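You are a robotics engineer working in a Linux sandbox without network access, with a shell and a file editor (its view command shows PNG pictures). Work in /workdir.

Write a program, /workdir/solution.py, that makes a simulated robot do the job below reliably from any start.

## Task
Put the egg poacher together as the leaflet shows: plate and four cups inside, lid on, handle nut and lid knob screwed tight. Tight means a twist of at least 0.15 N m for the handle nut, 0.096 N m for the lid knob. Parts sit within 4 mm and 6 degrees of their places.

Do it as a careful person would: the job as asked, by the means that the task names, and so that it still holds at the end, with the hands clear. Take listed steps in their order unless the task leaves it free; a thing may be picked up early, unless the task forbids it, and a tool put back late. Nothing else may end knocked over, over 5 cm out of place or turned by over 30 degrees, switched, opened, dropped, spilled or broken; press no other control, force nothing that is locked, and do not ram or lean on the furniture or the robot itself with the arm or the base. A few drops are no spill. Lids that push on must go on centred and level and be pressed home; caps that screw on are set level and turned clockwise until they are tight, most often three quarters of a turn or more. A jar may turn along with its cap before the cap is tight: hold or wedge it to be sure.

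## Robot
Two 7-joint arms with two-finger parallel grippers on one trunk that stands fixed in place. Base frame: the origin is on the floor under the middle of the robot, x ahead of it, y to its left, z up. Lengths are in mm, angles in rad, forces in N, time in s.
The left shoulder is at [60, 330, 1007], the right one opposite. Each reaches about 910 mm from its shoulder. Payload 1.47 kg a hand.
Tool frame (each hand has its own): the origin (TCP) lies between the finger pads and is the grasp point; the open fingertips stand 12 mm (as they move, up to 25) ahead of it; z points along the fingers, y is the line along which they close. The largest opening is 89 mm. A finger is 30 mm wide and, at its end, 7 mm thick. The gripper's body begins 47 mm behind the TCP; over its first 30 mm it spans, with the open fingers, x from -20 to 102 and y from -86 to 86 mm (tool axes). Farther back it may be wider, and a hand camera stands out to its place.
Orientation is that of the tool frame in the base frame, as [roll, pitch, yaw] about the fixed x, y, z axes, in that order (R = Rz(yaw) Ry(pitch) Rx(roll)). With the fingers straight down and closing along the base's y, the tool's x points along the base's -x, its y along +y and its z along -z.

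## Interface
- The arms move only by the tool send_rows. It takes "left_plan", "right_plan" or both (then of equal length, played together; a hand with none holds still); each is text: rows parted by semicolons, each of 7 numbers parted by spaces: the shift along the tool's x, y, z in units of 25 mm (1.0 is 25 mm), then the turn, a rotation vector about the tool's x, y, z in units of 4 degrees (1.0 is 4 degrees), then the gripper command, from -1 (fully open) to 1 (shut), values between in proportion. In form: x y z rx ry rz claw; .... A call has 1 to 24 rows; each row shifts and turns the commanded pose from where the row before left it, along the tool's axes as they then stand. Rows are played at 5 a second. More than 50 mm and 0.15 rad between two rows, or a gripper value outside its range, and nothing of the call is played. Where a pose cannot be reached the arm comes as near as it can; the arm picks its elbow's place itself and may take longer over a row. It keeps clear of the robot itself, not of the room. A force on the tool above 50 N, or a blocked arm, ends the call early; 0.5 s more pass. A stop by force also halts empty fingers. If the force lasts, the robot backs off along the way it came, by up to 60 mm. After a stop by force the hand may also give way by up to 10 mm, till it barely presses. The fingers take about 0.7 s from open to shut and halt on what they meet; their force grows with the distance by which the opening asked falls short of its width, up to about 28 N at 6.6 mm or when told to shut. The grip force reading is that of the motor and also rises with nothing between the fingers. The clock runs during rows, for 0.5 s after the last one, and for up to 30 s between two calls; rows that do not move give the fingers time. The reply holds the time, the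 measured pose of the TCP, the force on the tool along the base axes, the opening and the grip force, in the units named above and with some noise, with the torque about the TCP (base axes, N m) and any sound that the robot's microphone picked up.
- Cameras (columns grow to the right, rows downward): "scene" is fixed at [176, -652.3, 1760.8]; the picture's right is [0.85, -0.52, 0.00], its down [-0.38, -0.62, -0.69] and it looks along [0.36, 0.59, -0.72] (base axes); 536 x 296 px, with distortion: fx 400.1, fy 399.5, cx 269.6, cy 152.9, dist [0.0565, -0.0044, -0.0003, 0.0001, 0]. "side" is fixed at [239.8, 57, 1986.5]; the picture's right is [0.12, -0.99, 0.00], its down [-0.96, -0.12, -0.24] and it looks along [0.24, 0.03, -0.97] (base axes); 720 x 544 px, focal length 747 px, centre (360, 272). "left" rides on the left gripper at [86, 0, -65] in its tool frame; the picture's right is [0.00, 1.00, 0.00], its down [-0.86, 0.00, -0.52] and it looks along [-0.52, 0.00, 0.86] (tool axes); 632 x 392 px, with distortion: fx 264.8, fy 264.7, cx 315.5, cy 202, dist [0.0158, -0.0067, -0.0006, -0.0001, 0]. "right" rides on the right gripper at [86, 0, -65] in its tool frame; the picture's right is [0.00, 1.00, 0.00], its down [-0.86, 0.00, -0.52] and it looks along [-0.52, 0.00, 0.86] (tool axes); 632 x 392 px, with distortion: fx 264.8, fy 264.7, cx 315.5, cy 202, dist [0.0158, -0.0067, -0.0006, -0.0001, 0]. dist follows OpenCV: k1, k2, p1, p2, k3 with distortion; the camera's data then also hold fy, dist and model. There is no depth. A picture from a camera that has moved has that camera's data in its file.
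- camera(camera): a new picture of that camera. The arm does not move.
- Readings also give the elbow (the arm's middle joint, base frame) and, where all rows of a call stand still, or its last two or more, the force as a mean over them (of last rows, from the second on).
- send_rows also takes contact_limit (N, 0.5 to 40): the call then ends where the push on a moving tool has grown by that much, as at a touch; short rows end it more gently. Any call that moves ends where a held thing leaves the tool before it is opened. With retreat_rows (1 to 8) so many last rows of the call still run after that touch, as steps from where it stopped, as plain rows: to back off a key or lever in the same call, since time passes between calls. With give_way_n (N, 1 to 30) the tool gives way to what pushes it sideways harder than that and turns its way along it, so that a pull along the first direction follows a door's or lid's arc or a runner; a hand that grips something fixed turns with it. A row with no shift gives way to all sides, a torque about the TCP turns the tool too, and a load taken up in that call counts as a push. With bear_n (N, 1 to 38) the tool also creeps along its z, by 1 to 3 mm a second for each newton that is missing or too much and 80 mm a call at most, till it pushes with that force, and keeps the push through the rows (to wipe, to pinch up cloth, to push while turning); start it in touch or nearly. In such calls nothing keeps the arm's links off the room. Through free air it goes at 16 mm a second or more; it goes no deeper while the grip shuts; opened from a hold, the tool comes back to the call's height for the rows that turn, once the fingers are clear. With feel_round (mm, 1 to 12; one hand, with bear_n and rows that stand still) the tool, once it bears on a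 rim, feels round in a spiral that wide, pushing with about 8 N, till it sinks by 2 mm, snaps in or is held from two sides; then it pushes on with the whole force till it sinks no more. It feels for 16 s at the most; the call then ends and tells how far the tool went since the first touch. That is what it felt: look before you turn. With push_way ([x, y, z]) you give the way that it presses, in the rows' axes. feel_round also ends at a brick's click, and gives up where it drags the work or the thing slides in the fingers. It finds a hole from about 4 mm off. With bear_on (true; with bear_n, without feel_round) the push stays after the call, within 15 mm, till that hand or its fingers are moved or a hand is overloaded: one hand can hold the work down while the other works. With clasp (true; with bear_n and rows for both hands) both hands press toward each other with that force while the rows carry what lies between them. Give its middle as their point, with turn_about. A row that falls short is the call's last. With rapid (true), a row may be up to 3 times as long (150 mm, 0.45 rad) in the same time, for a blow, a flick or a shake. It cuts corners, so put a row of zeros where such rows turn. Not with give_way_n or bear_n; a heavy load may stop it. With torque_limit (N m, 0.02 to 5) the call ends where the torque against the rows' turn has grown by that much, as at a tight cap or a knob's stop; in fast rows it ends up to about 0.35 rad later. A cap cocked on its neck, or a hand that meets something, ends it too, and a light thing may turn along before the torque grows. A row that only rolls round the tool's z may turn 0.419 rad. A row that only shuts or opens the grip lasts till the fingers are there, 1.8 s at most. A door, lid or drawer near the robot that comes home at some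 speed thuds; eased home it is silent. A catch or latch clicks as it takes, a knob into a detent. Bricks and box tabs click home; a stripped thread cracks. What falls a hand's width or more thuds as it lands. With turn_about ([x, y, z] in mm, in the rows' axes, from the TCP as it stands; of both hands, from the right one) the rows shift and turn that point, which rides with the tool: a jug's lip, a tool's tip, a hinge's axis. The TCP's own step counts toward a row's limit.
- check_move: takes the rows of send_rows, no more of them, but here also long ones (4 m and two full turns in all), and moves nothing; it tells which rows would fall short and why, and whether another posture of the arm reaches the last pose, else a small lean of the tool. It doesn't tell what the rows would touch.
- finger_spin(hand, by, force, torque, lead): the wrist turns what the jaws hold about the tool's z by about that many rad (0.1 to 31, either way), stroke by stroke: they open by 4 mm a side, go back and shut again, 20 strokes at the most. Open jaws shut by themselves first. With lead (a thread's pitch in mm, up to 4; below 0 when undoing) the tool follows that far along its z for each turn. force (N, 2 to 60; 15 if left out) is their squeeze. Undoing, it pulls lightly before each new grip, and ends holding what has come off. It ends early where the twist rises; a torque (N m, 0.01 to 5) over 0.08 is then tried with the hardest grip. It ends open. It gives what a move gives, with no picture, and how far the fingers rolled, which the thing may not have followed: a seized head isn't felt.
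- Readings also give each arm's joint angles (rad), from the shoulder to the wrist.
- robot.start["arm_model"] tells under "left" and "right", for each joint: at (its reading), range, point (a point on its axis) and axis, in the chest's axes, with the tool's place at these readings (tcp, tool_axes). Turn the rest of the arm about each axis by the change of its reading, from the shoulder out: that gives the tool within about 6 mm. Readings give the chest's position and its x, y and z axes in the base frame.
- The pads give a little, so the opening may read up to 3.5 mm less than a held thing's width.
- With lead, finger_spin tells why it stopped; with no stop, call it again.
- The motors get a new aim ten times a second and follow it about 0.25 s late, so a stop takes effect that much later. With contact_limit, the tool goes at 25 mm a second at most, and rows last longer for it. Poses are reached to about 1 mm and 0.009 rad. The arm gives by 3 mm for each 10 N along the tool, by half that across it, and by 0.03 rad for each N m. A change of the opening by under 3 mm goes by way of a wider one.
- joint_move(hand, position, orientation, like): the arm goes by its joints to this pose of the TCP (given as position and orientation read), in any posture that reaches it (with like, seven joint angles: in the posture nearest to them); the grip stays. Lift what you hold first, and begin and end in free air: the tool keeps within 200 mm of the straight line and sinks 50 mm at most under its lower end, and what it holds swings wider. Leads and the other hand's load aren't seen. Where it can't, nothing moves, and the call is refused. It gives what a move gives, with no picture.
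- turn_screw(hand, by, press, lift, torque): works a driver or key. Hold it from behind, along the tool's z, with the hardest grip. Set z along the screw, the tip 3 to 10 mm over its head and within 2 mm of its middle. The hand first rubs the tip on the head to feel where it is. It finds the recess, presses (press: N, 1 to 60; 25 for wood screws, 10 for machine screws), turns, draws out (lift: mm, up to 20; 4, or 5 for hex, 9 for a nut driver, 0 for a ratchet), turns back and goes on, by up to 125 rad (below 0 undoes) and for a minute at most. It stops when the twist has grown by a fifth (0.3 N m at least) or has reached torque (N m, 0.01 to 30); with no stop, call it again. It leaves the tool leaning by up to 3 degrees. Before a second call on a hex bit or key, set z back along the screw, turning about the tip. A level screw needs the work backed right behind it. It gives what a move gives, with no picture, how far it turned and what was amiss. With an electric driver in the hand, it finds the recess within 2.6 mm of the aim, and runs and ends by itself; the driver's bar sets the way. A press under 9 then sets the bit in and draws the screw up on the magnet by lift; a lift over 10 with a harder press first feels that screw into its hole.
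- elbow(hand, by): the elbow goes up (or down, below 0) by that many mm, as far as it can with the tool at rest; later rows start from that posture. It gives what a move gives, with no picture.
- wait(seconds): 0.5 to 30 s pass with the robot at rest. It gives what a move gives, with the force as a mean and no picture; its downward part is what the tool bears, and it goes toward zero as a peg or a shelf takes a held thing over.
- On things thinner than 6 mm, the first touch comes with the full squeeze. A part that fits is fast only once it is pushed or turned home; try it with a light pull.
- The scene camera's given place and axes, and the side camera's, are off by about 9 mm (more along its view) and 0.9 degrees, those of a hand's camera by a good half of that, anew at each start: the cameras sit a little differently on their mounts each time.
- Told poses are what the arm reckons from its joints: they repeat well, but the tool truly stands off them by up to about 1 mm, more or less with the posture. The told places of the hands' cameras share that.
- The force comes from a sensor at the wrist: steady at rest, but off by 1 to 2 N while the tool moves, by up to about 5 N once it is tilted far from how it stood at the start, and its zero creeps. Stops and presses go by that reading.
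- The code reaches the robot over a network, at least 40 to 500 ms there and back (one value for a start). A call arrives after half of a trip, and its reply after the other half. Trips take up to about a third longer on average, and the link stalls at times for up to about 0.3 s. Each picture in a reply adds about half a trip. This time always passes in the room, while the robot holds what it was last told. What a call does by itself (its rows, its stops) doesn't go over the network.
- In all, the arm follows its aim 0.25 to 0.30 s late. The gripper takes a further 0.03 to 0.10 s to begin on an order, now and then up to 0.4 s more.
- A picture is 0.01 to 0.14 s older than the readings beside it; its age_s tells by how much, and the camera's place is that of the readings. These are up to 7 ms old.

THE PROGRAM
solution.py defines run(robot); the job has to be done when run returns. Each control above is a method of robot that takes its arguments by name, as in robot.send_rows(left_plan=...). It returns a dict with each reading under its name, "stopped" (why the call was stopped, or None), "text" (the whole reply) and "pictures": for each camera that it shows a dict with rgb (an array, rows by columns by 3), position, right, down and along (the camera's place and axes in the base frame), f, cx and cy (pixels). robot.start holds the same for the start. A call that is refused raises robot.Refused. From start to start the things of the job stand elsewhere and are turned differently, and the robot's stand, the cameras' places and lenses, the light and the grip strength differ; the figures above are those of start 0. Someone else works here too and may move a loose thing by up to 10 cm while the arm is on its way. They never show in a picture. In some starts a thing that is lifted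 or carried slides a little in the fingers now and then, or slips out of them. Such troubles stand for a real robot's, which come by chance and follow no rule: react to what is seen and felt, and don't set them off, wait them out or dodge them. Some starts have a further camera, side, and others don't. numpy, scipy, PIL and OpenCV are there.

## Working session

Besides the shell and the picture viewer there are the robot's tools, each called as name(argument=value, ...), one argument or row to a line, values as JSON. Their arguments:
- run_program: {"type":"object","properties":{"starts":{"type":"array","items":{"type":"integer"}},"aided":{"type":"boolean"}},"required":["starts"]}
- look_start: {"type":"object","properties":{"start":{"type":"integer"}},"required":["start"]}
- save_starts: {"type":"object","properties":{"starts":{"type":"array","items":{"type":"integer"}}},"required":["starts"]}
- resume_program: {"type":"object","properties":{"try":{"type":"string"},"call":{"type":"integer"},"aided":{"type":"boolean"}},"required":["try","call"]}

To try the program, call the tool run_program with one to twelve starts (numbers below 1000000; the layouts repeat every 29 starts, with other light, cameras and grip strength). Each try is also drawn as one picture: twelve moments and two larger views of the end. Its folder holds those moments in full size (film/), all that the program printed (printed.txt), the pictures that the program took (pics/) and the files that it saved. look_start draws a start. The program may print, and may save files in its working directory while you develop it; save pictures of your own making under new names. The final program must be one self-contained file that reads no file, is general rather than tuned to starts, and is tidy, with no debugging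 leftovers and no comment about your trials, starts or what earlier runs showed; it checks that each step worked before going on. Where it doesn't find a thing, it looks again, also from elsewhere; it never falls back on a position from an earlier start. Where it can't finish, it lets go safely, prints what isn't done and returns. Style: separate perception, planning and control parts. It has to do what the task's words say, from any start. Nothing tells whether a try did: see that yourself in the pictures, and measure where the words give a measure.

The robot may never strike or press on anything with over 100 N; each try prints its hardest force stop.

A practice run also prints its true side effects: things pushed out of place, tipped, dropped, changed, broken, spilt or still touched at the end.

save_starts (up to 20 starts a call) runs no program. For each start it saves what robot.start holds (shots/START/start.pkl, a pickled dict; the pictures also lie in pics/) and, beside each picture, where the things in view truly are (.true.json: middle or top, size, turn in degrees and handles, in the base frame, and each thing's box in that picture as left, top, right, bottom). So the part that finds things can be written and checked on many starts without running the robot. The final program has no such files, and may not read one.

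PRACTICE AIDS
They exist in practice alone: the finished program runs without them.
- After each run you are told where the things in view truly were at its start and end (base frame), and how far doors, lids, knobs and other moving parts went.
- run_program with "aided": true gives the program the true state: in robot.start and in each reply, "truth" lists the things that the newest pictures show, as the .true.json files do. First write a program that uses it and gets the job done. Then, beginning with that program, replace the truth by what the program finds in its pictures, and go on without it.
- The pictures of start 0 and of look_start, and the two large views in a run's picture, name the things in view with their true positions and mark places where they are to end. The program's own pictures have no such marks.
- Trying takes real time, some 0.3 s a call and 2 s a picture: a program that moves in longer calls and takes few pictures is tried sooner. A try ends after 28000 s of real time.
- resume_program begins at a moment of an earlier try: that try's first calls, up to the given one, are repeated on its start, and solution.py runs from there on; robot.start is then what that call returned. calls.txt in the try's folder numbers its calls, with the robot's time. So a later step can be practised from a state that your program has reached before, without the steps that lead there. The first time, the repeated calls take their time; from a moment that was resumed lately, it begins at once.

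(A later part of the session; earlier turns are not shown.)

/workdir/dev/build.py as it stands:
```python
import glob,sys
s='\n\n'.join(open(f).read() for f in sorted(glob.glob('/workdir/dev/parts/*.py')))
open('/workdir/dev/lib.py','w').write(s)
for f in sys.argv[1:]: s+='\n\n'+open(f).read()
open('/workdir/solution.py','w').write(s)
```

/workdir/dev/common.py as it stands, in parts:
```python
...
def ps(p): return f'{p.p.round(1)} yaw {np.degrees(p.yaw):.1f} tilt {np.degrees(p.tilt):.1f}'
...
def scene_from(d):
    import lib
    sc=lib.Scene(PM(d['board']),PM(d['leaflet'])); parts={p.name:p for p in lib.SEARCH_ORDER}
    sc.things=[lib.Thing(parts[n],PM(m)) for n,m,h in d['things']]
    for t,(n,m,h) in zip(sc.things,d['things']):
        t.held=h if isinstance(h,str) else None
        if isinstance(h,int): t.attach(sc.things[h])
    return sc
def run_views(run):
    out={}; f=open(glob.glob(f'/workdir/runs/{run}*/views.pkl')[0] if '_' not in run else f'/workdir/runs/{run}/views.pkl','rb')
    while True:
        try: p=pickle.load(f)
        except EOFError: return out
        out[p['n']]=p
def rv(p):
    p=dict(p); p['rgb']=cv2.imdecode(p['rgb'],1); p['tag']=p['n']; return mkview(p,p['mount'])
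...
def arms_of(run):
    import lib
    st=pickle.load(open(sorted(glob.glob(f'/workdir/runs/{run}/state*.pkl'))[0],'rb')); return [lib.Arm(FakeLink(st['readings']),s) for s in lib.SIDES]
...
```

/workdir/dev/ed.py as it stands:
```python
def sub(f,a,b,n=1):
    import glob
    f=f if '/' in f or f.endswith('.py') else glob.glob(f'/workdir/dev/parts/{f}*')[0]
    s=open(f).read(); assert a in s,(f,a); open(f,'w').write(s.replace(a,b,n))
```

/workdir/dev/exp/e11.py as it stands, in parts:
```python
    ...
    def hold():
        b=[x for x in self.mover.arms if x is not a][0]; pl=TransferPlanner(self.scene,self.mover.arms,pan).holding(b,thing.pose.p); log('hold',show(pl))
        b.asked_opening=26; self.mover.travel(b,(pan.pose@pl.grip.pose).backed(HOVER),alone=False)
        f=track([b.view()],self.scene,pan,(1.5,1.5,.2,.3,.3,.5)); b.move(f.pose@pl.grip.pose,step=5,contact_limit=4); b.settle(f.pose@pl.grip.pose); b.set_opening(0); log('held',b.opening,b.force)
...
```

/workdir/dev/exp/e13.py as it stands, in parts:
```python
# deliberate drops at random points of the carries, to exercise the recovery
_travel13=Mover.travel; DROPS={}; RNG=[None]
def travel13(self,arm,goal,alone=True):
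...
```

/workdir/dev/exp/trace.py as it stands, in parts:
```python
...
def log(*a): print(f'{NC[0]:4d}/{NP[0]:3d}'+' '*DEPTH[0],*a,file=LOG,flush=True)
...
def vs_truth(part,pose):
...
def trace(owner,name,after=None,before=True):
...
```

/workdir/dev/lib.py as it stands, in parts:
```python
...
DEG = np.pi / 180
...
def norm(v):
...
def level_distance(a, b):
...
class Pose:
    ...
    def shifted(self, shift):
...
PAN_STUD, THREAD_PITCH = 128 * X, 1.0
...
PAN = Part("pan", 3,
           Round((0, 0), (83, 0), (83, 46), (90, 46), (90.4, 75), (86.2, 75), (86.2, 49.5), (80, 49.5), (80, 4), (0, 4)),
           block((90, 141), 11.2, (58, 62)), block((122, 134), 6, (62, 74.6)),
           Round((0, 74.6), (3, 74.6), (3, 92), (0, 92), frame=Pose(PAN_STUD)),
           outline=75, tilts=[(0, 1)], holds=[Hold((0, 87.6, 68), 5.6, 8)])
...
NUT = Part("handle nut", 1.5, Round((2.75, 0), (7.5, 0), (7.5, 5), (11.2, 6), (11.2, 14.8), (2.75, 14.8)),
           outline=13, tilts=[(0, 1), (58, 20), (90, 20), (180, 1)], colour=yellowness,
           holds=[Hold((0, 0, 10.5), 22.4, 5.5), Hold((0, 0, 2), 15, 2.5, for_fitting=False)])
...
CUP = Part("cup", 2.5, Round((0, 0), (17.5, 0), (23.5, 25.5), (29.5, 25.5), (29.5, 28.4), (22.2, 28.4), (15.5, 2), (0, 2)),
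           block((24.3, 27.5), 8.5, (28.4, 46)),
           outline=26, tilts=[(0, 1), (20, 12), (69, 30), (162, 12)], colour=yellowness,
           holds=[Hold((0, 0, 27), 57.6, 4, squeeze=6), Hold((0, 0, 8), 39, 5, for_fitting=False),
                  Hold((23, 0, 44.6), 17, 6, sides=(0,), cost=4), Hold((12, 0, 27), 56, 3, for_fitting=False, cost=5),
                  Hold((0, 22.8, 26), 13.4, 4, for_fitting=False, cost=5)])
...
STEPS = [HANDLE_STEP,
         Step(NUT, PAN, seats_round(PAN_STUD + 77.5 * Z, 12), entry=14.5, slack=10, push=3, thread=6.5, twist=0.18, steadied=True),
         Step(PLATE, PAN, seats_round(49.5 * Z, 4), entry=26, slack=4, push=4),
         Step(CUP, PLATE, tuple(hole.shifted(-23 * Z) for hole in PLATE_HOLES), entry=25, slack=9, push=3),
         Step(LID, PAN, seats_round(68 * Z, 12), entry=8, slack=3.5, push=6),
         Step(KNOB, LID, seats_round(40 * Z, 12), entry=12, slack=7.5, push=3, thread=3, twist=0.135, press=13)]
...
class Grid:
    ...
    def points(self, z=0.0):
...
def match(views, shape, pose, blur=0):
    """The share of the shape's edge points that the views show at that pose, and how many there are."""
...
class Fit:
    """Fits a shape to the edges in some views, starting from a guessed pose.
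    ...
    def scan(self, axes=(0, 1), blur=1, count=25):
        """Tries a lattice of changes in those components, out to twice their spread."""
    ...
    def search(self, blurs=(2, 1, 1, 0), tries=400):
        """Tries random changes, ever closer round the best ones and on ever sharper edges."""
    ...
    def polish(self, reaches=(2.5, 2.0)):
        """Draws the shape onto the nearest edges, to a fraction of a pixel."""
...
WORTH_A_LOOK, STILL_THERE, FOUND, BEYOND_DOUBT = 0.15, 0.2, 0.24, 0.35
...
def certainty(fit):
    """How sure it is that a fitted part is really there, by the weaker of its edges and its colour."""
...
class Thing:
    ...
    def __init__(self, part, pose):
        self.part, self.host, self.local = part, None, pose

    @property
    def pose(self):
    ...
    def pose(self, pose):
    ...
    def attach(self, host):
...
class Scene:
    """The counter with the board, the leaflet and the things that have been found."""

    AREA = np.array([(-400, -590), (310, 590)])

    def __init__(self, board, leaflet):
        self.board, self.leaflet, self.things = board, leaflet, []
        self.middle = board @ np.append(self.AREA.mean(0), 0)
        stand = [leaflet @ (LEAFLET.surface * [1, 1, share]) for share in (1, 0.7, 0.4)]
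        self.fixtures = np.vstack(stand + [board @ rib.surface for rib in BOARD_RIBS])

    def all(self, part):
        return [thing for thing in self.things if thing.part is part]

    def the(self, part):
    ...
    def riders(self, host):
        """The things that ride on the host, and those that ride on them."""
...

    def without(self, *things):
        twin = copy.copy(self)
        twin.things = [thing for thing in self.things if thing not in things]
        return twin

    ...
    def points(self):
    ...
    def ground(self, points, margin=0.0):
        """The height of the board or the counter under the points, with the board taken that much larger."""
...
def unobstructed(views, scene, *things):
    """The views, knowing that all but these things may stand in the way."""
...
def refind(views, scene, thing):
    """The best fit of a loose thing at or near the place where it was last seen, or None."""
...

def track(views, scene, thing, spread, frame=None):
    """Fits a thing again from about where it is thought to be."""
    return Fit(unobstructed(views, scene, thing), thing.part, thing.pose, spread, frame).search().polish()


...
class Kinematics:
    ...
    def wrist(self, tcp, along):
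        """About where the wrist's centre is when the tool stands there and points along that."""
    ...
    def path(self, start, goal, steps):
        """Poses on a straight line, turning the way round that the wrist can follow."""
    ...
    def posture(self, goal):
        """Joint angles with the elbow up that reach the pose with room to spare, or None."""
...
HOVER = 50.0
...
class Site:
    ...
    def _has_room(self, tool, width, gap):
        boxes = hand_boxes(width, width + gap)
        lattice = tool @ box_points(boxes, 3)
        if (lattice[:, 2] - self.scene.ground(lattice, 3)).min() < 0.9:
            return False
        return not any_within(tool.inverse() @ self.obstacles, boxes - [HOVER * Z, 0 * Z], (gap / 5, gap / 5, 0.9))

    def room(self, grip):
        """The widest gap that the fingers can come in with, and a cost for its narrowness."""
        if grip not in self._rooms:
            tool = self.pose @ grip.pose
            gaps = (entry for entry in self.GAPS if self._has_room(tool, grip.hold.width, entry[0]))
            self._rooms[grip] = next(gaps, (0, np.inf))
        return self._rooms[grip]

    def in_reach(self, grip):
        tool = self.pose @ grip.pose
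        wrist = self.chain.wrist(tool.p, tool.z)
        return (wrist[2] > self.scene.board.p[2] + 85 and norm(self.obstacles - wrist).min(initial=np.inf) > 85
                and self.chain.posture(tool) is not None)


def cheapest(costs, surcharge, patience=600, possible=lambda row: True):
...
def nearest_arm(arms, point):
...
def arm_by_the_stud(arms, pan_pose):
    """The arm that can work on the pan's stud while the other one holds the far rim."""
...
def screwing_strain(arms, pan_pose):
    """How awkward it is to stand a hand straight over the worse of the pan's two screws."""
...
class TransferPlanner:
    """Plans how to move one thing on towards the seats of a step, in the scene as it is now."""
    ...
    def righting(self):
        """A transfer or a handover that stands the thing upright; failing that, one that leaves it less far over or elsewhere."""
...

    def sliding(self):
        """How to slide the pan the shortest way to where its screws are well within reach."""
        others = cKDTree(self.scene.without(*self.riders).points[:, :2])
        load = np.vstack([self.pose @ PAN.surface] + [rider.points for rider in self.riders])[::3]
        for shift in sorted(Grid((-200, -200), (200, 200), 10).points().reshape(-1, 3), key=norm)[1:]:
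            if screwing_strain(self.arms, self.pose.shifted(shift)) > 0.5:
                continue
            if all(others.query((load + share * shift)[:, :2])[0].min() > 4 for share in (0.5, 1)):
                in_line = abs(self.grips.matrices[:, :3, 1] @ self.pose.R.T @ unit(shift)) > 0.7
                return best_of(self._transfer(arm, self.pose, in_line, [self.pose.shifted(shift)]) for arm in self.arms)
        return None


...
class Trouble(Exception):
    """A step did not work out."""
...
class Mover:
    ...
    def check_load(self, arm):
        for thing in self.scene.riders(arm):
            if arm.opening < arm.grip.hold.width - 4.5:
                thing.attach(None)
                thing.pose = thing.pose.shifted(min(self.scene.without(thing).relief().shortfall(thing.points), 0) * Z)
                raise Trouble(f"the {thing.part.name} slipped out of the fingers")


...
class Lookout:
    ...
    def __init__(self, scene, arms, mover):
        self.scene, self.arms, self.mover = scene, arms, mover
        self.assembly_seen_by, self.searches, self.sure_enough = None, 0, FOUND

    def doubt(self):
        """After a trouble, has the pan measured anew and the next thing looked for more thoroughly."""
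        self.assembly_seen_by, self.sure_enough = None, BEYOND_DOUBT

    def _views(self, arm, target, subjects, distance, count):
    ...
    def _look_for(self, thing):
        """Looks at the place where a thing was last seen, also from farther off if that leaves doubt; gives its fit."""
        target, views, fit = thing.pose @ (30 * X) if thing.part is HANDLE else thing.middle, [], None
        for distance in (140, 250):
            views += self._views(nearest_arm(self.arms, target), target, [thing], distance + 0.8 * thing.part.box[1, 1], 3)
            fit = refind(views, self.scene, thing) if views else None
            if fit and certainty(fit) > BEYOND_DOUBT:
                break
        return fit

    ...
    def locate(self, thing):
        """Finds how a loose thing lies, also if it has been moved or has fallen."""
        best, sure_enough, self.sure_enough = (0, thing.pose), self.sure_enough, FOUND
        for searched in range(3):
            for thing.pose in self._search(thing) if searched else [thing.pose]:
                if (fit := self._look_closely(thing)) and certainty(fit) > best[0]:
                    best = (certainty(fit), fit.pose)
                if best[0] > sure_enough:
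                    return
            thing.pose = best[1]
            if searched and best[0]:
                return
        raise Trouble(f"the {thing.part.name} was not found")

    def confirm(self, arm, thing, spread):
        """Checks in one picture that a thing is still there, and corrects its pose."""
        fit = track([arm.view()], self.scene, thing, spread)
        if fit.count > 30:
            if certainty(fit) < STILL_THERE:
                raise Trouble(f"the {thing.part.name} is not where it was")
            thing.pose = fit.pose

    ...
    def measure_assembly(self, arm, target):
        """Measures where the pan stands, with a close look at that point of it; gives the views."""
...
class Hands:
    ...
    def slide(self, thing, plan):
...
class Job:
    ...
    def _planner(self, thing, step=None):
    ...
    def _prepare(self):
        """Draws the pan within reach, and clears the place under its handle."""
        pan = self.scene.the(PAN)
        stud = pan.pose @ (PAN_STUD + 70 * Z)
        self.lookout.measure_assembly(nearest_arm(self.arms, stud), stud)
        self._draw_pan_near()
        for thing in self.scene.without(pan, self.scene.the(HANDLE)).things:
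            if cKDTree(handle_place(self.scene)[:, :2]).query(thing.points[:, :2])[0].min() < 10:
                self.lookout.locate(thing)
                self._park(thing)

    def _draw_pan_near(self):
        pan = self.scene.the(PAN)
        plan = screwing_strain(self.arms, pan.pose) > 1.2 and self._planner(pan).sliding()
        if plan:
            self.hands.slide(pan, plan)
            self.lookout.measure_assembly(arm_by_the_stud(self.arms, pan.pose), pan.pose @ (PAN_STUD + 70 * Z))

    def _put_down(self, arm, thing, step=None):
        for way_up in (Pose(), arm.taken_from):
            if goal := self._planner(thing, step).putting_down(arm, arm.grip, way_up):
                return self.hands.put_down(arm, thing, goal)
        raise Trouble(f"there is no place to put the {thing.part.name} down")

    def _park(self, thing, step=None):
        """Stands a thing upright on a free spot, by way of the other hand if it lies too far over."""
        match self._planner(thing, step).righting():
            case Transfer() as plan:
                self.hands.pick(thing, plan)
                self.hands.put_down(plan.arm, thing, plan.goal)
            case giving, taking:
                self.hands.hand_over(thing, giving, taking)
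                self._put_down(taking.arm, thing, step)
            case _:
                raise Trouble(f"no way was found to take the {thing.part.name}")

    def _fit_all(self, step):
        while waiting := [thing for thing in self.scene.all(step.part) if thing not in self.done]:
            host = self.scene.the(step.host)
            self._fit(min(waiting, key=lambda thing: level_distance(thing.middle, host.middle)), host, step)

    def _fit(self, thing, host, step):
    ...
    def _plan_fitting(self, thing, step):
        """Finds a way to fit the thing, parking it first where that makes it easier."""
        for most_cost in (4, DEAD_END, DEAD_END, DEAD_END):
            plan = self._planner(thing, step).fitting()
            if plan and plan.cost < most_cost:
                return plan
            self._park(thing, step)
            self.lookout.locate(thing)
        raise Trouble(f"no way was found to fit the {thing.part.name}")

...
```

```bash
cd /workdir/runs; grep -A1 "left the tool" 02[2-8]_start*/log.txt | cut -c1-200 | sed 's/ p \[.*op/ op/' | grep -v "^--" | paste - - | awk '{$1=substr($1,1,13); print}' | sed 's/\. send_rows//; s/row [0-9]* //; s/the held thing left the tool//; s/02._start[0-9]*.log.txt//' | cut -c1-150 | grep -v "slipped out" ; grep -c "left the tool" 02[2-8]_start*/log.txt | awk -F: '{s+=$2} END {print s}'
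```

```text
022_start49/l 588/132  {} (left hand):  op 0.0 - 588/132 SOUND heard: thud
023_start59/l 155/ 36  {} (left hand):  op 0.0 - 155/ 36 SOUND heard: thud, thud
023_start81/l 60/ 18  {} (right hand):  op 0.0 - 61/ 18 locate handle
024_start106/ 175/ 41  {} (right hand):  op 0.0 - 175/ 41 locate handle
024_start108/ 211/ 47  {} (right hand):  op 0.0 - 211/ 47 SOUND heard: thud
024_start113/ 82/ 23  {} (right hand):  op 0.0 - 83/ 23 locate handle
025_start120/ 971/252  {} (left hand):  op 0.0 - 971/252 SOUND heard: thud
025_start121/ 666/130  {} (right hand):  op 0.0 - 666/130 SOUND heard: thud
026_start133/ 60/ 18  {} (right hand):  op 0.0 - 60/ 18 SOUND heard: thud
026_start135/ 662/150  {} (left hand):  op 0.0 - 662/150 SOUND heard: thud
028_start200/ 524/132  {} (right hand):  op 54.0 - 524/132 TROUBLE the right arm was stopped on its way
028_start200/ 638/161  {} (right hand):  op 51.6 - 638/161 SOUND heard: thud
028_start214/ 501/118  {} (right hand):  op 30.8 - 502/118 TROUBLE the fingers did not close on the cup
028_start219/ 312/ 72  {} (right hand):  op 0.0 - 312/ 72 SOUND heard: thud
028_start221/ 80/ 23  {} (right hand):  op 0.0 - 80/ 23 SOUND heard: thud
32
```

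```bash
cd /workdir/runs; grep -B4 -A4 "left the tool" 023_start81/log.txt 024_start106/log.txt | cut -c1-210 | head -24; grep -B7 -A3 "left the tool" 028_start214/log.txt | cut -c1-210
```

```text
023_start81/log.txt-  46/ 16 grasp handle <right c0.1 gap20 w26 g[ 0.  -0.4 19.3] lean0 tw69 -> [ 595.3 -123.2  819.4] y-90 t0.0>
023_start81/log.txt-  49/ 17   = track handle fit [ 531.3 -231.3  761.9] y-163 t0.1 s0.60 n346 ch[ 0.1 -0.2 -0. ][ 0.  -0.1  0.1] c0.68 | err [ 0.  -0.6 -0.2] y-163 t0  
023_start81/log.txt-  51/ 18   = track handle fit [ 531.4 -231.6  761.8] y-163 t0.1 s0.54 n260 ch[ 0.  -0.1 -0. ][-0.   0.1 -0.1] c0.66 | err [ 0.1 -0.7 -0.2] y-163 t0  
023_start81/log.txt-  57/ 18  = grasp  op 26.0 local [-0.7  0.   0.5] 
023_start81/log.txt:  60/ 18   . send_rows {} row 1 (right hand): the held thing left the tool   p [ 530.6 -230.9  805.7] F [0.0, 0.3, 0.2] Tz 0.0 op 0.0
023_start81/log.txt-  61/ 18 locate handle
023_start81/log.txt-  70/ 21   = refind handle fit [ 529.  -222.2  762.3] y-161 t22.0 s0.53 n1036 ch[0.  0.  0.1][ 0.1 -0.4  0.7] c0.77 | err [-0.4 -0.1 -0.1] y-161 t23  
023_start81/log.txt-  70/ 21  = parking  <right c0.7 gap20 w23.4 g[135.   -0.4  17.4] lean0 tw58 -> [400.   17.5 751. ] y-90 t0.0>  
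023_start81/log.txt-  70/ 21 grasp handle <right c0.7 gap20 w23.4 g[135.   -0.4  17.4] lean0 tw58 -> [400.   17.5 751. ] y-90 t0.0>
--
024_start106/log.txt- 167/ 41 put_down right handle [400.   57.5 750.9] y-90 t0.0
024_start106/log.txt- 168/ 41    CHECK left hand would fall short: row 15 (row 15: joint 3, 5 at its end (1 is at the shoulder); short by 23.0 mm and 0.122 rad; another posture of the arm reaches the last pose)
024_start106/log.txt- 170/ 41    . joint_move {} None   p [ 390.   519.  1039.7] F [0.0, 0.1, 0.2] Tz -0.01 op 39.6
024_start106/log.txt- 174/ 41  TROUBLE the handle slipped out of the fingers
024_start106/log.txt: 175/ 41   . send_rows {} row 3 (right hand): the held thing left the tool   p [399.6 -36.2 794.7] F [0.4, 0.4, 0.8] Tz -0.01 op 0.0
024_start106/log.txt- 175/ 41 locate handle
024_start106/log.txt- 187/ 44   = refind handle fit [394.9  61.  750.5] y-88 t18.6 s0.36 n1001 ch[-0.1 -0.   0. ][ 0.1  1.3 -0.2] c0.72 | err [ 0.3  1.6 -0.8] y-88 t17  
024_start106/log.txt- 187/ 44  = parking  <left c2.6 gap20 w23.4 g[135.    6.1  21.3] lean15 tw-39 -> [400.   37.5 750.9] y-90 t0.0>  
024_start106/log.txt- 187/ 44 grasp handle <left c2.6 gap20 w23.4 g[135.    6.1  21.3] lean15 tw-39 -> [400.   37.5 750.9] y-90 t0.0>
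 474/110   = refind cup fit [ 636.2 -345.3  722.8] y-26 t4.0 s0.30 n707 ch[ 1.7  1.2 -3. ][-0.   0.8 -1.7] c0.24 | err [ -9.4  -4.9 -29.2] y-21 t69  28s
 483/113   = refind cup fit [ 632.  -347.4  782.7] y-36 t173.5 s0.31 n1228 ch[ 0.8  1.2 -0.7][-0.6 -0.2 -0.8] c0.50 | err [-11.5 -10.6 -15.2] y-21 t69  54s
 492/116   = refind cup fit [ 635.7 -357.9  767.4] y101 t68.7 s0.49 n553 ch[-0. -0.  0.][0.7 1.5 0.7] c0.78 | err [ 0.9 -0.   0.7] y-21 t69  8s
 492/116  = parking  <right c11.5 gap12 w56 g[-27.1  16.1  32.9] lean50 tw-63 -> [ 440.  -120.   739.1] y0 t0.0>  6s
 492/116 grasp cup <right c11.5 gap12 w56 g[-27.1  16.1  32.9] lean50 tw-63 -> [ 440.  -120.   739.1] y0 t0.0>
 496/117   = track cup fit [ 636.5 -358.3  767.4] y102 t68.7 s0.57 n151 ch[ 0.5 -0.2  0. ][0.  0.  0.9] c0.72 | err [ 1.4 -0.3  0.8] y-21 t69  
 498/118   = track cup fit [ 636.9 -358.2  767.4] y102 t68.7 s0.51 n159 ch[ 0.2  0.2 -0. ][0.  0.  0.6] c0.74 | err [ 1.6 -0.   0.7] y-21 t69  
 501/118    . send_rows {} row 1 (right hand): the held thing left the tool   p [ 636.4 -337.5  806.4] F [0.2, -1.3, -2.6] Tz 0.42 op 30.8
 502/118  TROUBLE the fingers did not close on the cup
 505/118   . joint_move {} None   p [ 388.7 -519.2 1039.2] F [0.4, 0.5, -0.7] Tz -0.01 op 68.0
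 505/118 locate cup
```

```bash
cd /workdir/dev; cp -r parts parts_028; cat > v.py <<'E'
from common import *
from lib import *
import time
V=run_views('028_start207')
for ns in ((50,51,52),(53,54,55),(116,117,118)):
    sc=scene_from(V[ns[0]]['state']); views=[rv(V[n]) for n in ns]; nut=sc.the(NUT)
    print('expected',ps(nut.pose))
    for o in sc.without(nut).things:
        if o.host is None and o.part is not PAN and level_distance(o.middle,nut.middle)<170:
            t0=time.time(); vs=unobstructed(views,sc,o,nut); s0=match(vs,o.part,o.pose)
            f=Fit(vs,o.part,o.pose,(7,7,0.2,0.3,0.3,8)).scan().search().polish()
            print(o.part.name,ps(o.pose),np.round(s0,2),'->',ps(f.pose),round(f.score,2),f.count,round(certainty(f),2),'%.1fs'%(time.time()-t0))
            if certainty(f)>BEYOND_DOUBT: o.pose=f.pose
    f=refind(views,sc,nut); print('  nut',f and (ps(f.pose),f.score,f.count,certainty(f)))
E
./py v.py
```

```text
expected [403.1 -12.2 740.7] yaw 102.1 tilt 9.1
cup [402.2 -94.2 739.5] yaw 14.7 tilt 0.0 [  0.11 617.  ] -> [ 400.7 -101.4  739.7] yaw 15.2 tilt 0.1 0.49 563 0.49 0.3s
  nut ('[419.9 -77.3 745.5] yaw 126.0 tilt 56.0', np.float32(0.41804472), 80, np.float32(0.41804472))
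expected [403.1 -12.2 740.7] yaw 102.1 tilt 9.1
cup [402.2 -94.2 739.5] yaw 14.7 tilt 0.0 [  0.15 755.  ] -> [ 400.8 -101.4  739.4] yaw 15.0 tilt 0.0 0.55 764 0.55 0.3s
  nut None
expected [ 411.2 -138.3  749.8] yaw 89.4 tilt 88.2
cup [402.2 -94.2 739.5] yaw 14.7 tilt 0.0 [  0.15 730.  ] -> [ 400.7 -101.8  739.7] yaw 15.1 tilt 0.1 0.53 725 0.53 0.3s
  nut ('[417.3 -71.5 739.5] yaw -0.1 tilt 0.0', np.float32(0.3992981), 88, np.float32(0.3992981))
```

```bash
cd /workdir/dev; cat > /tmp/e.py <<'E'
import sys; sys.path.insert(0,'/workdir/dev')
from ed import sub
sub('15','''        self.part, self.host, self.local = part, None, pose
''','''        self.part, self.host, self.local, self.fallen = part, None, pose, False
''')
sub('15','''    """The counter with the board, the leaflet and the things that have been found."""
''','''    """The counter with the board, the leaflet and the things that have been found.

    Its `snags` are the tool poses at which the fingers have lately failed to take something.
    """
''')
sub('15','''        self.board, self.leaflet, self.things = board, leaflet, []
''','''        self.board, self.leaflet, self.things, self.snags = board, leaflet, [], []
''')
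sub('15','''    def without(self, *things):
''','''    def neighbours(self, thing, reach):
        """The other things on the counter that, with their riders, come that near to a thing; the nearest first."""
        outline = cKDTree(thing.points[:, :2])
        gaps = {other: min(outline.query(member.points[:, :2])[0].min() for member in [other] + self.riders(other))
                for other in self.without(thing).things if other.host is None}
        return sorted((other for other in gaps if gaps[other] < reach), key=gaps.get)

    def without(self, *things):
''')
sub('16','''def track(views, scene, thing, spread, frame=None):
''','''def track_neighbours(views, scene, thing):
    """Corrects the poses of the loose things near a thing, where the views clearly show that they have been pushed."""
    for other in scene.without(scene.the(PAN)).neighbours(thing, 120):
        fit = Fit(unobstructed(views, scene, other, thing), other.part, other.pose, (7, 7, 0.2, 0.3, 0.3, 8)).scan().search().polish()
        if fit.count > 200 and certainty(fit) > max(BEYOND_DOUBT, 1.5 * match(fit.views, other.part, other.pose)[0]):
            other.pose = fit.pose


def track(views, scene, thing, spread, frame=None):
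''')
sub('22','''        """The widest gap that the fingers can come in with, and a cost for its narrowness."""
        if grip not in self._rooms:
            tool = self.pose @ grip.pose
            gaps = (entry for entry in self.GAPS if self._has_room(tool, grip.hold.width, entry[0]))
            self._rooms[grip] = next(gaps, (0, np.inf))
''','''        """The widest gap that the fingers can come in with, and a cost for its narrowness and for snags there."""
        if grip not in self._rooms:
            tool = self.pose @ grip.pose
            snags = sum(norm(snag.p - tool.p) < 15 and min(snag.z @ tool.z, abs(snag.y @ tool.y)) > 0.95 for snag in self.scene.snags)
            gaps = ((gap, cost + 3 * snags) for gap, cost in self.GAPS if self._has_room(tool, grip.hold.width, gap))
            self._rooms[grip] = next(gaps, (0, np.inf))
''')
sub('22','''        wrist = self.chain.wrist(tool.p, tool.z)
        return (wrist[2] > self.scene.board.p[2] + 85 and norm(self.obstacles - wrist).min(initial=np.inf) > 85
                and self.chain.posture(tool) is not None)
''','''        wrist = self.chain.wrist(tool.p, tool.z)
        return (wrist[2] > self.scene.board.p[2] + 85 and norm(self.obstacles - wrist).min(initial=np.inf) > 85
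                and norm(wrist - HOVER * tool.z - self.chain.shoulder) < self.chain.REACH + 6
                and self.chain.posture(tool) is not None)
''')
sub('24','''    def sliding(self):
        """How to slide the pan the shortest way to where its screws are well within reach."""
''','''    def sliding(self, *shunned):
        """How to slide the pan the shortest way to where its screws are well within reach, and those things well clear."""
''')
sub('24','''            if screwing_strain(self.arms, self.pose.shifted(shift)) > 0.5:
                continue
''','''            goal = self.pose.shifted(shift)
            if screwing_strain(self.arms, goal) > 0.5 or self.scene.ground(goal.p, -50) < self.scene.board.p[2]:
                continue
            if any(level_distance(load + shift, thing.middle).min() < 40 + thing.part.box[1, 1] for thing in shunned):
                continue
''')
sub('24','''in_line, [self.pose.shifted(shift)]) for arm in self.arms)''','''in_line, [goal]) for arm in self.arms)''')
sub('32','''                thing.attach(None)
                thing.pose''','''                thing.attach(None)
                thing.fallen = True
                thing.pose''')
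sub('32','''            fit = refind(views, self.scene, thing) if views else None
''','''            track_neighbours(views, self.scene, thing)
            fit = refind(views, self.scene, thing) if views else None
''')
sub('32','''        best, sure_enough, self.sure_enough = (0, thing.pose), self.sure_enough, FOUND
''','''        best, sure_enough = (0, thing.pose), BEYOND_DOUBT if self.in_doubt or thing.fallen else FOUND
        self.in_doubt = thing.fallen = False
''')
sub('32','''        self.assembly_seen_by, self.searches, self.sure_enough = None, 0, FOUND
''','''        self.assembly_seen_by, self.searches, self.in_doubt = None, 0, False
''')
sub('32','''        self.assembly_seen_by, self.sure_enough = None, BEYOND_DOUBT
''','''        self.assembly_seen_by, self.in_doubt = None, True
''')
sub('32','''    def confirm(self, arm, thing, spread):
''','''    def locate_fallen(self, *left_out):
        """Finds whatever else has slipped out of a hand, so that it is not in the way unseen."""
        for thing in self.scene.without(*left_out).things:
            if thing.fallen:
                self.locate(thing)

    def confirm(self, arm, thing, spread):
''')
sub('40','''        self.lookout.measure_assembly(nearest_arm(self.arms, stud), stud)
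        self._draw_pan_near()
''','''        self.lookout.measure_assembly(nearest_arm(self.arms, stud), stud)
        self.lookout.locate_fallen()
        self._draw_pan_near()
''')
sub('40','''                self.lookout.locate(thing)
                self._park(thing)

    def _draw_pan_near(self):
        pan = self.scene.the(PAN)
        plan = screwing_strain(self.arms, pan.pose) > 1.2 and self._planner(pan).sliding()
        if plan:
            self.hands.slide(pan, plan)
            self.lookout.measure_assembly(arm_by_the_stud(self.arms, pan.pose), pan.pose @ (PAN_STUD + 70 * Z))
''','''                self.lookout.locate(thing)
                if not self._park(thing):
                    self._make_room(thing)
                    raise Trouble(f"the {thing.part.name} was hemmed in")

    def _draw_pan_near(self):
        if screwing_strain(self.arms, self.scene.the(PAN).pose) > 1.2:
            self._slide_pan()

    def _slide_pan(self, *shunned):
        """Slides the pan within reach and away from those things; tells whether there was a way."""
        pan = self.scene.the(PAN)
        if plan := self._planner(pan).sliding(*shunned):
            self.hands.slide(pan, plan)
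            self.lookout.measure_assembly(arm_by_the_stud(self.arms, pan.pose), pan.pose @ (PAN_STUD + 70 * Z))
        return bool(plan)
''')
sub('40','''        """Stands a thing upright on a free spot, by way of the other hand if it lies too far over."""
''','''        """Stands a thing on a free spot, by way of the other hand if need be; tells whether there was a way."""
''')
sub('40','''            case _:
                raise Trouble(f"no way was found to take the {thing.part.name}")
''','''            case _:
                return False
        return True

    def _make_room(self, thing):
        """Moves a neighbour away from a thing that the fingers cannot get at."""
        for other in self.scene.neighbours(thing, 60):
            if other.part is not PAN:
                self.lookout.locate(other)
                if self._park(other):
                    return
            elif level_distance(thing.middle, other.pose.p) > PAN.box[1, 1] and self._slide_pan(thing):
                return
        raise Trouble(f"no way was found to take the {thing.part.name}")
''')
sub('40','''            self._fit(min(waiting, key=lambda thing: level_distance(thing.middle, host.middle)), host, step)
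''','''            self._fit(min(waiting, key=lambda thing: (not thing.fallen, level_distance(thing.middle, host.middle))), host, step)
''')
sub('40','''            self._draw_pan_near()
            self.lookout.locate(thing)
''','''            self.lookout.locate_fallen(thing)
            self._draw_pan_near()
            self.lookout.locate(thing)
''')
sub('40','''            self._park(thing, step)
            self.lookout.locate(thing)
''','''            if not self._park(thing, step):
                self._make_room(thing)
            self.lookout.locate(thing)
''')
E
python3 /tmp/e.py && python3 build.py && cat > v.py <<'E'
from common import *
from lib import *
import time
def show(v):
    if v is None: return 'None'
    if isinstance(v,tuple): return ' '.join(map(show,v))
    t=v.goal@v.grip.pose; return f'<{v.arm.side} c{v.cost:.1f} gap{v.gap} w{v.grip.hold.width} g{v.grip.pose.p} lean{180-t.tilt/DEG:.0f} -> {ps(v.goal)}>'
def setup(run,n,part):
    V=run_views(run); sc=scene_from(V[n]['state']); arms=arms_of(run); step=next(s for s in STEPS if s.part is part)
    th=max((t for t in sc.all(part) if t.host is None),key=lambda t:t.pose.tilt); print(run,ps(th.pose)); return sc,arms,th,step
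for run,n in (('028_start217',171),('028_start219',197)):
    sc,arms,th,step=setup(run,n,CUP)
    for k in range(5):
        t0=time.time(); p=TransferPlanner(sc,arms,th,step).righting(); print(' ',show(p),'%.0fs'%(time.time()-t0))
        if p is None: break
        sc.snags.append(th.pose@(p[0] if isinstance(p,tuple) else p).grip.pose)
    print([o.part.name for o in sc.neighbours(th,60)])
sc,arms,th,step=setup('028_start212',98,CUP)
print([o.part.name for o in sc.neighbours(th,60)]); t0=time.time()
p=TransferPlanner(sc,arms,sc.the(PAN)).sliding(th); print(ps(sc.the(PAN).pose),show(p),time.time()-t0)
sc.the(PAN).pose=p.goal; print(show(TransferPlanner(sc,arms,th,step).righting()))
sc,arms,th,step=setup('028_start207',50,NUT)
V=run_views('028_start207'); views=[rv(V[n]) for n in (50,51,52)]; track_neighbours(views,sc,th); th.pose=refind(views,sc,th).pose
print(ps(th.pose),show(TransferPlanner(sc,arms,th,step).righting()),[o.part.name for o in sc.neighbours(th,60)])
o=sc.neighbours(th,60)[0]; p=TransferPlanner(sc,arms,o).righting(); print(show(p)); o.pose=p.goal
print(show(TransferPlanner(sc,arms,th,step).righting()))
E
./py v.py
```

```text
028_start217 [696.5  19.1 822.7] yaw -88.0 tilt 106.7
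  <left c1.7 gap12 w57.6 g[ -3.85 -12.81  15.78] lean65 -> [422.   24.4 862.3] yaw -173.3 tilt 65.2> <right c1.7 gap16 w57.6 g[-0.1  -0.39 44.46] lean65 -> [422.   24.4 862.3] yaw -173.3 tilt 65.2> 5s
  <left c3.1 gap12 w39 g[  4.41 -18.01  -1.65] lean70 -> [417.3  16.9 871.1] yaw 174.5 tilt 70.2> <right c3.1 gap16 w57.6 g[ 0.1  -0.39 44.46] lean70 -> [417.3  16.9 871.1] yaw 174.5 tilt 70.2> 2s
  <left c4.7 gap12 w57.6 g[ -3.85 -12.81  15.78] lean65 -> [422.   24.4 862.3] yaw -173.3 tilt 65.2> <right c4.7 gap16 w57.6 g[-0.1  -0.39 44.46] lean65 -> [422.   24.4 862.3] yaw -173.3 tilt 65.2> 2s
  <left c4.6 gap12 w39 g[  7.31 -13.47 -10.08] lean61 -> [417.1  11.  855.2] yaw 162.1 tilt 60.5> <right c4.6 gap16 w57.6 g[ 0.2  -0.35 44.46] lean61 -> [417.1  11.  855.2] yaw 162.1 tilt 60.5> 2s
  <left c5.0 gap12 w39 g[  3.27 -13.74  -7.41] lean80 -> [417.6  17.  886.9] yaw 177.1 tilt 80.2> <right c5.0 gap16 w57.6 g[ 0.1  -0.39 44.46] lean80 -> [417.6  17.  886.9] yaw 177.1 tilt 80.2> 2s
['pan']
028_start219 [ 656.8 -291.4  767.2] yaw 40.5 tilt 69.1
  <right c5.4 gap20 w57.6 g[-14.5    4.3   35.73] lean60 -> [480.   60.  748.7] yaw 60.0 tilt 0.0> 3s
  <right c6.0 gap20 w57.6 g[-10.41  10.97  35.73] lean60 -> [480.   60.  748.7] yaw 60.0 tilt 0.0> 3s
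  <right c7.0 gap12 w57.6 g[-14.71  -3.53  35.73] lean60 -> [480.   60.  748.7] yaw 30.0 tilt 0.0> 3s
  <right c8.4 gap20 w57.6 g[-14.5    4.3   35.73] lean60 -> [480.   60.  748.7] yaw 60.0 tilt 0.0> 3s
  <right c9.0 gap20 w57.6 g[-10.41  10.97  35.73] lean60 -> [480.   60.  748.7] yaw 60.0 tilt 0.0> 4s
['pan']
028_start212 [686.5 -16.9 766.6] yaw 100.7 tilt 68.9
['pan']
[593.8  55.8 749.6] yaw -91.5 tilt 0.2 <left c0.0 gap20 w5.6 g[-85.    22.78  85.24] lean0 -> [583.8 115.8 749.6] yaw -91.5 tilt 0.2> 1.4599294662475586
<left c11.0 gap12 w13.4 g[-21.27 -10.41  47.6 ] lean40 -> [380.   20.  738.3] yaw -60.0 tilt 0.0>
028_start207 [403.1 -12.2 740.7] yaw 102.1 tilt 9.1
[419.9 -77.3 745.5] yaw 126.0 tilt 56.0 None ['cup']
<right c0.0 gap20 w57.6 g[-0.1   0.39 44.46] lean0 -> [340.   20.  739.5] yaw 30.0 tilt 0.0>
<left c4.2 gap20 w22.4 g[-7.94 -0.4  32.31] lean20 -> [ 460.  -100.   749.3] yaw 120.0 tilt 0.0>
```

```bash
cd /workdir/dev; cat >> exp/trace.py <<'E'
trace(Job,'_make_room')
_tn=track_neighbours
def track_neighbours(views,scene,thing):
    before=[t.pose for t in scene.things]; _tn(views,scene,thing)
    for t,p in zip(scene.things,before):
        if norm(t.pose.p-p.p)>1e-6: log('  NEIGHBOUR',t.part.name,t.pose.p-p.p,ps(t.pose),vs_truth(t.part,t.pose))
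E
python3 build.py exp/trace.py exp/e13.py
```

```text
(no output)
```

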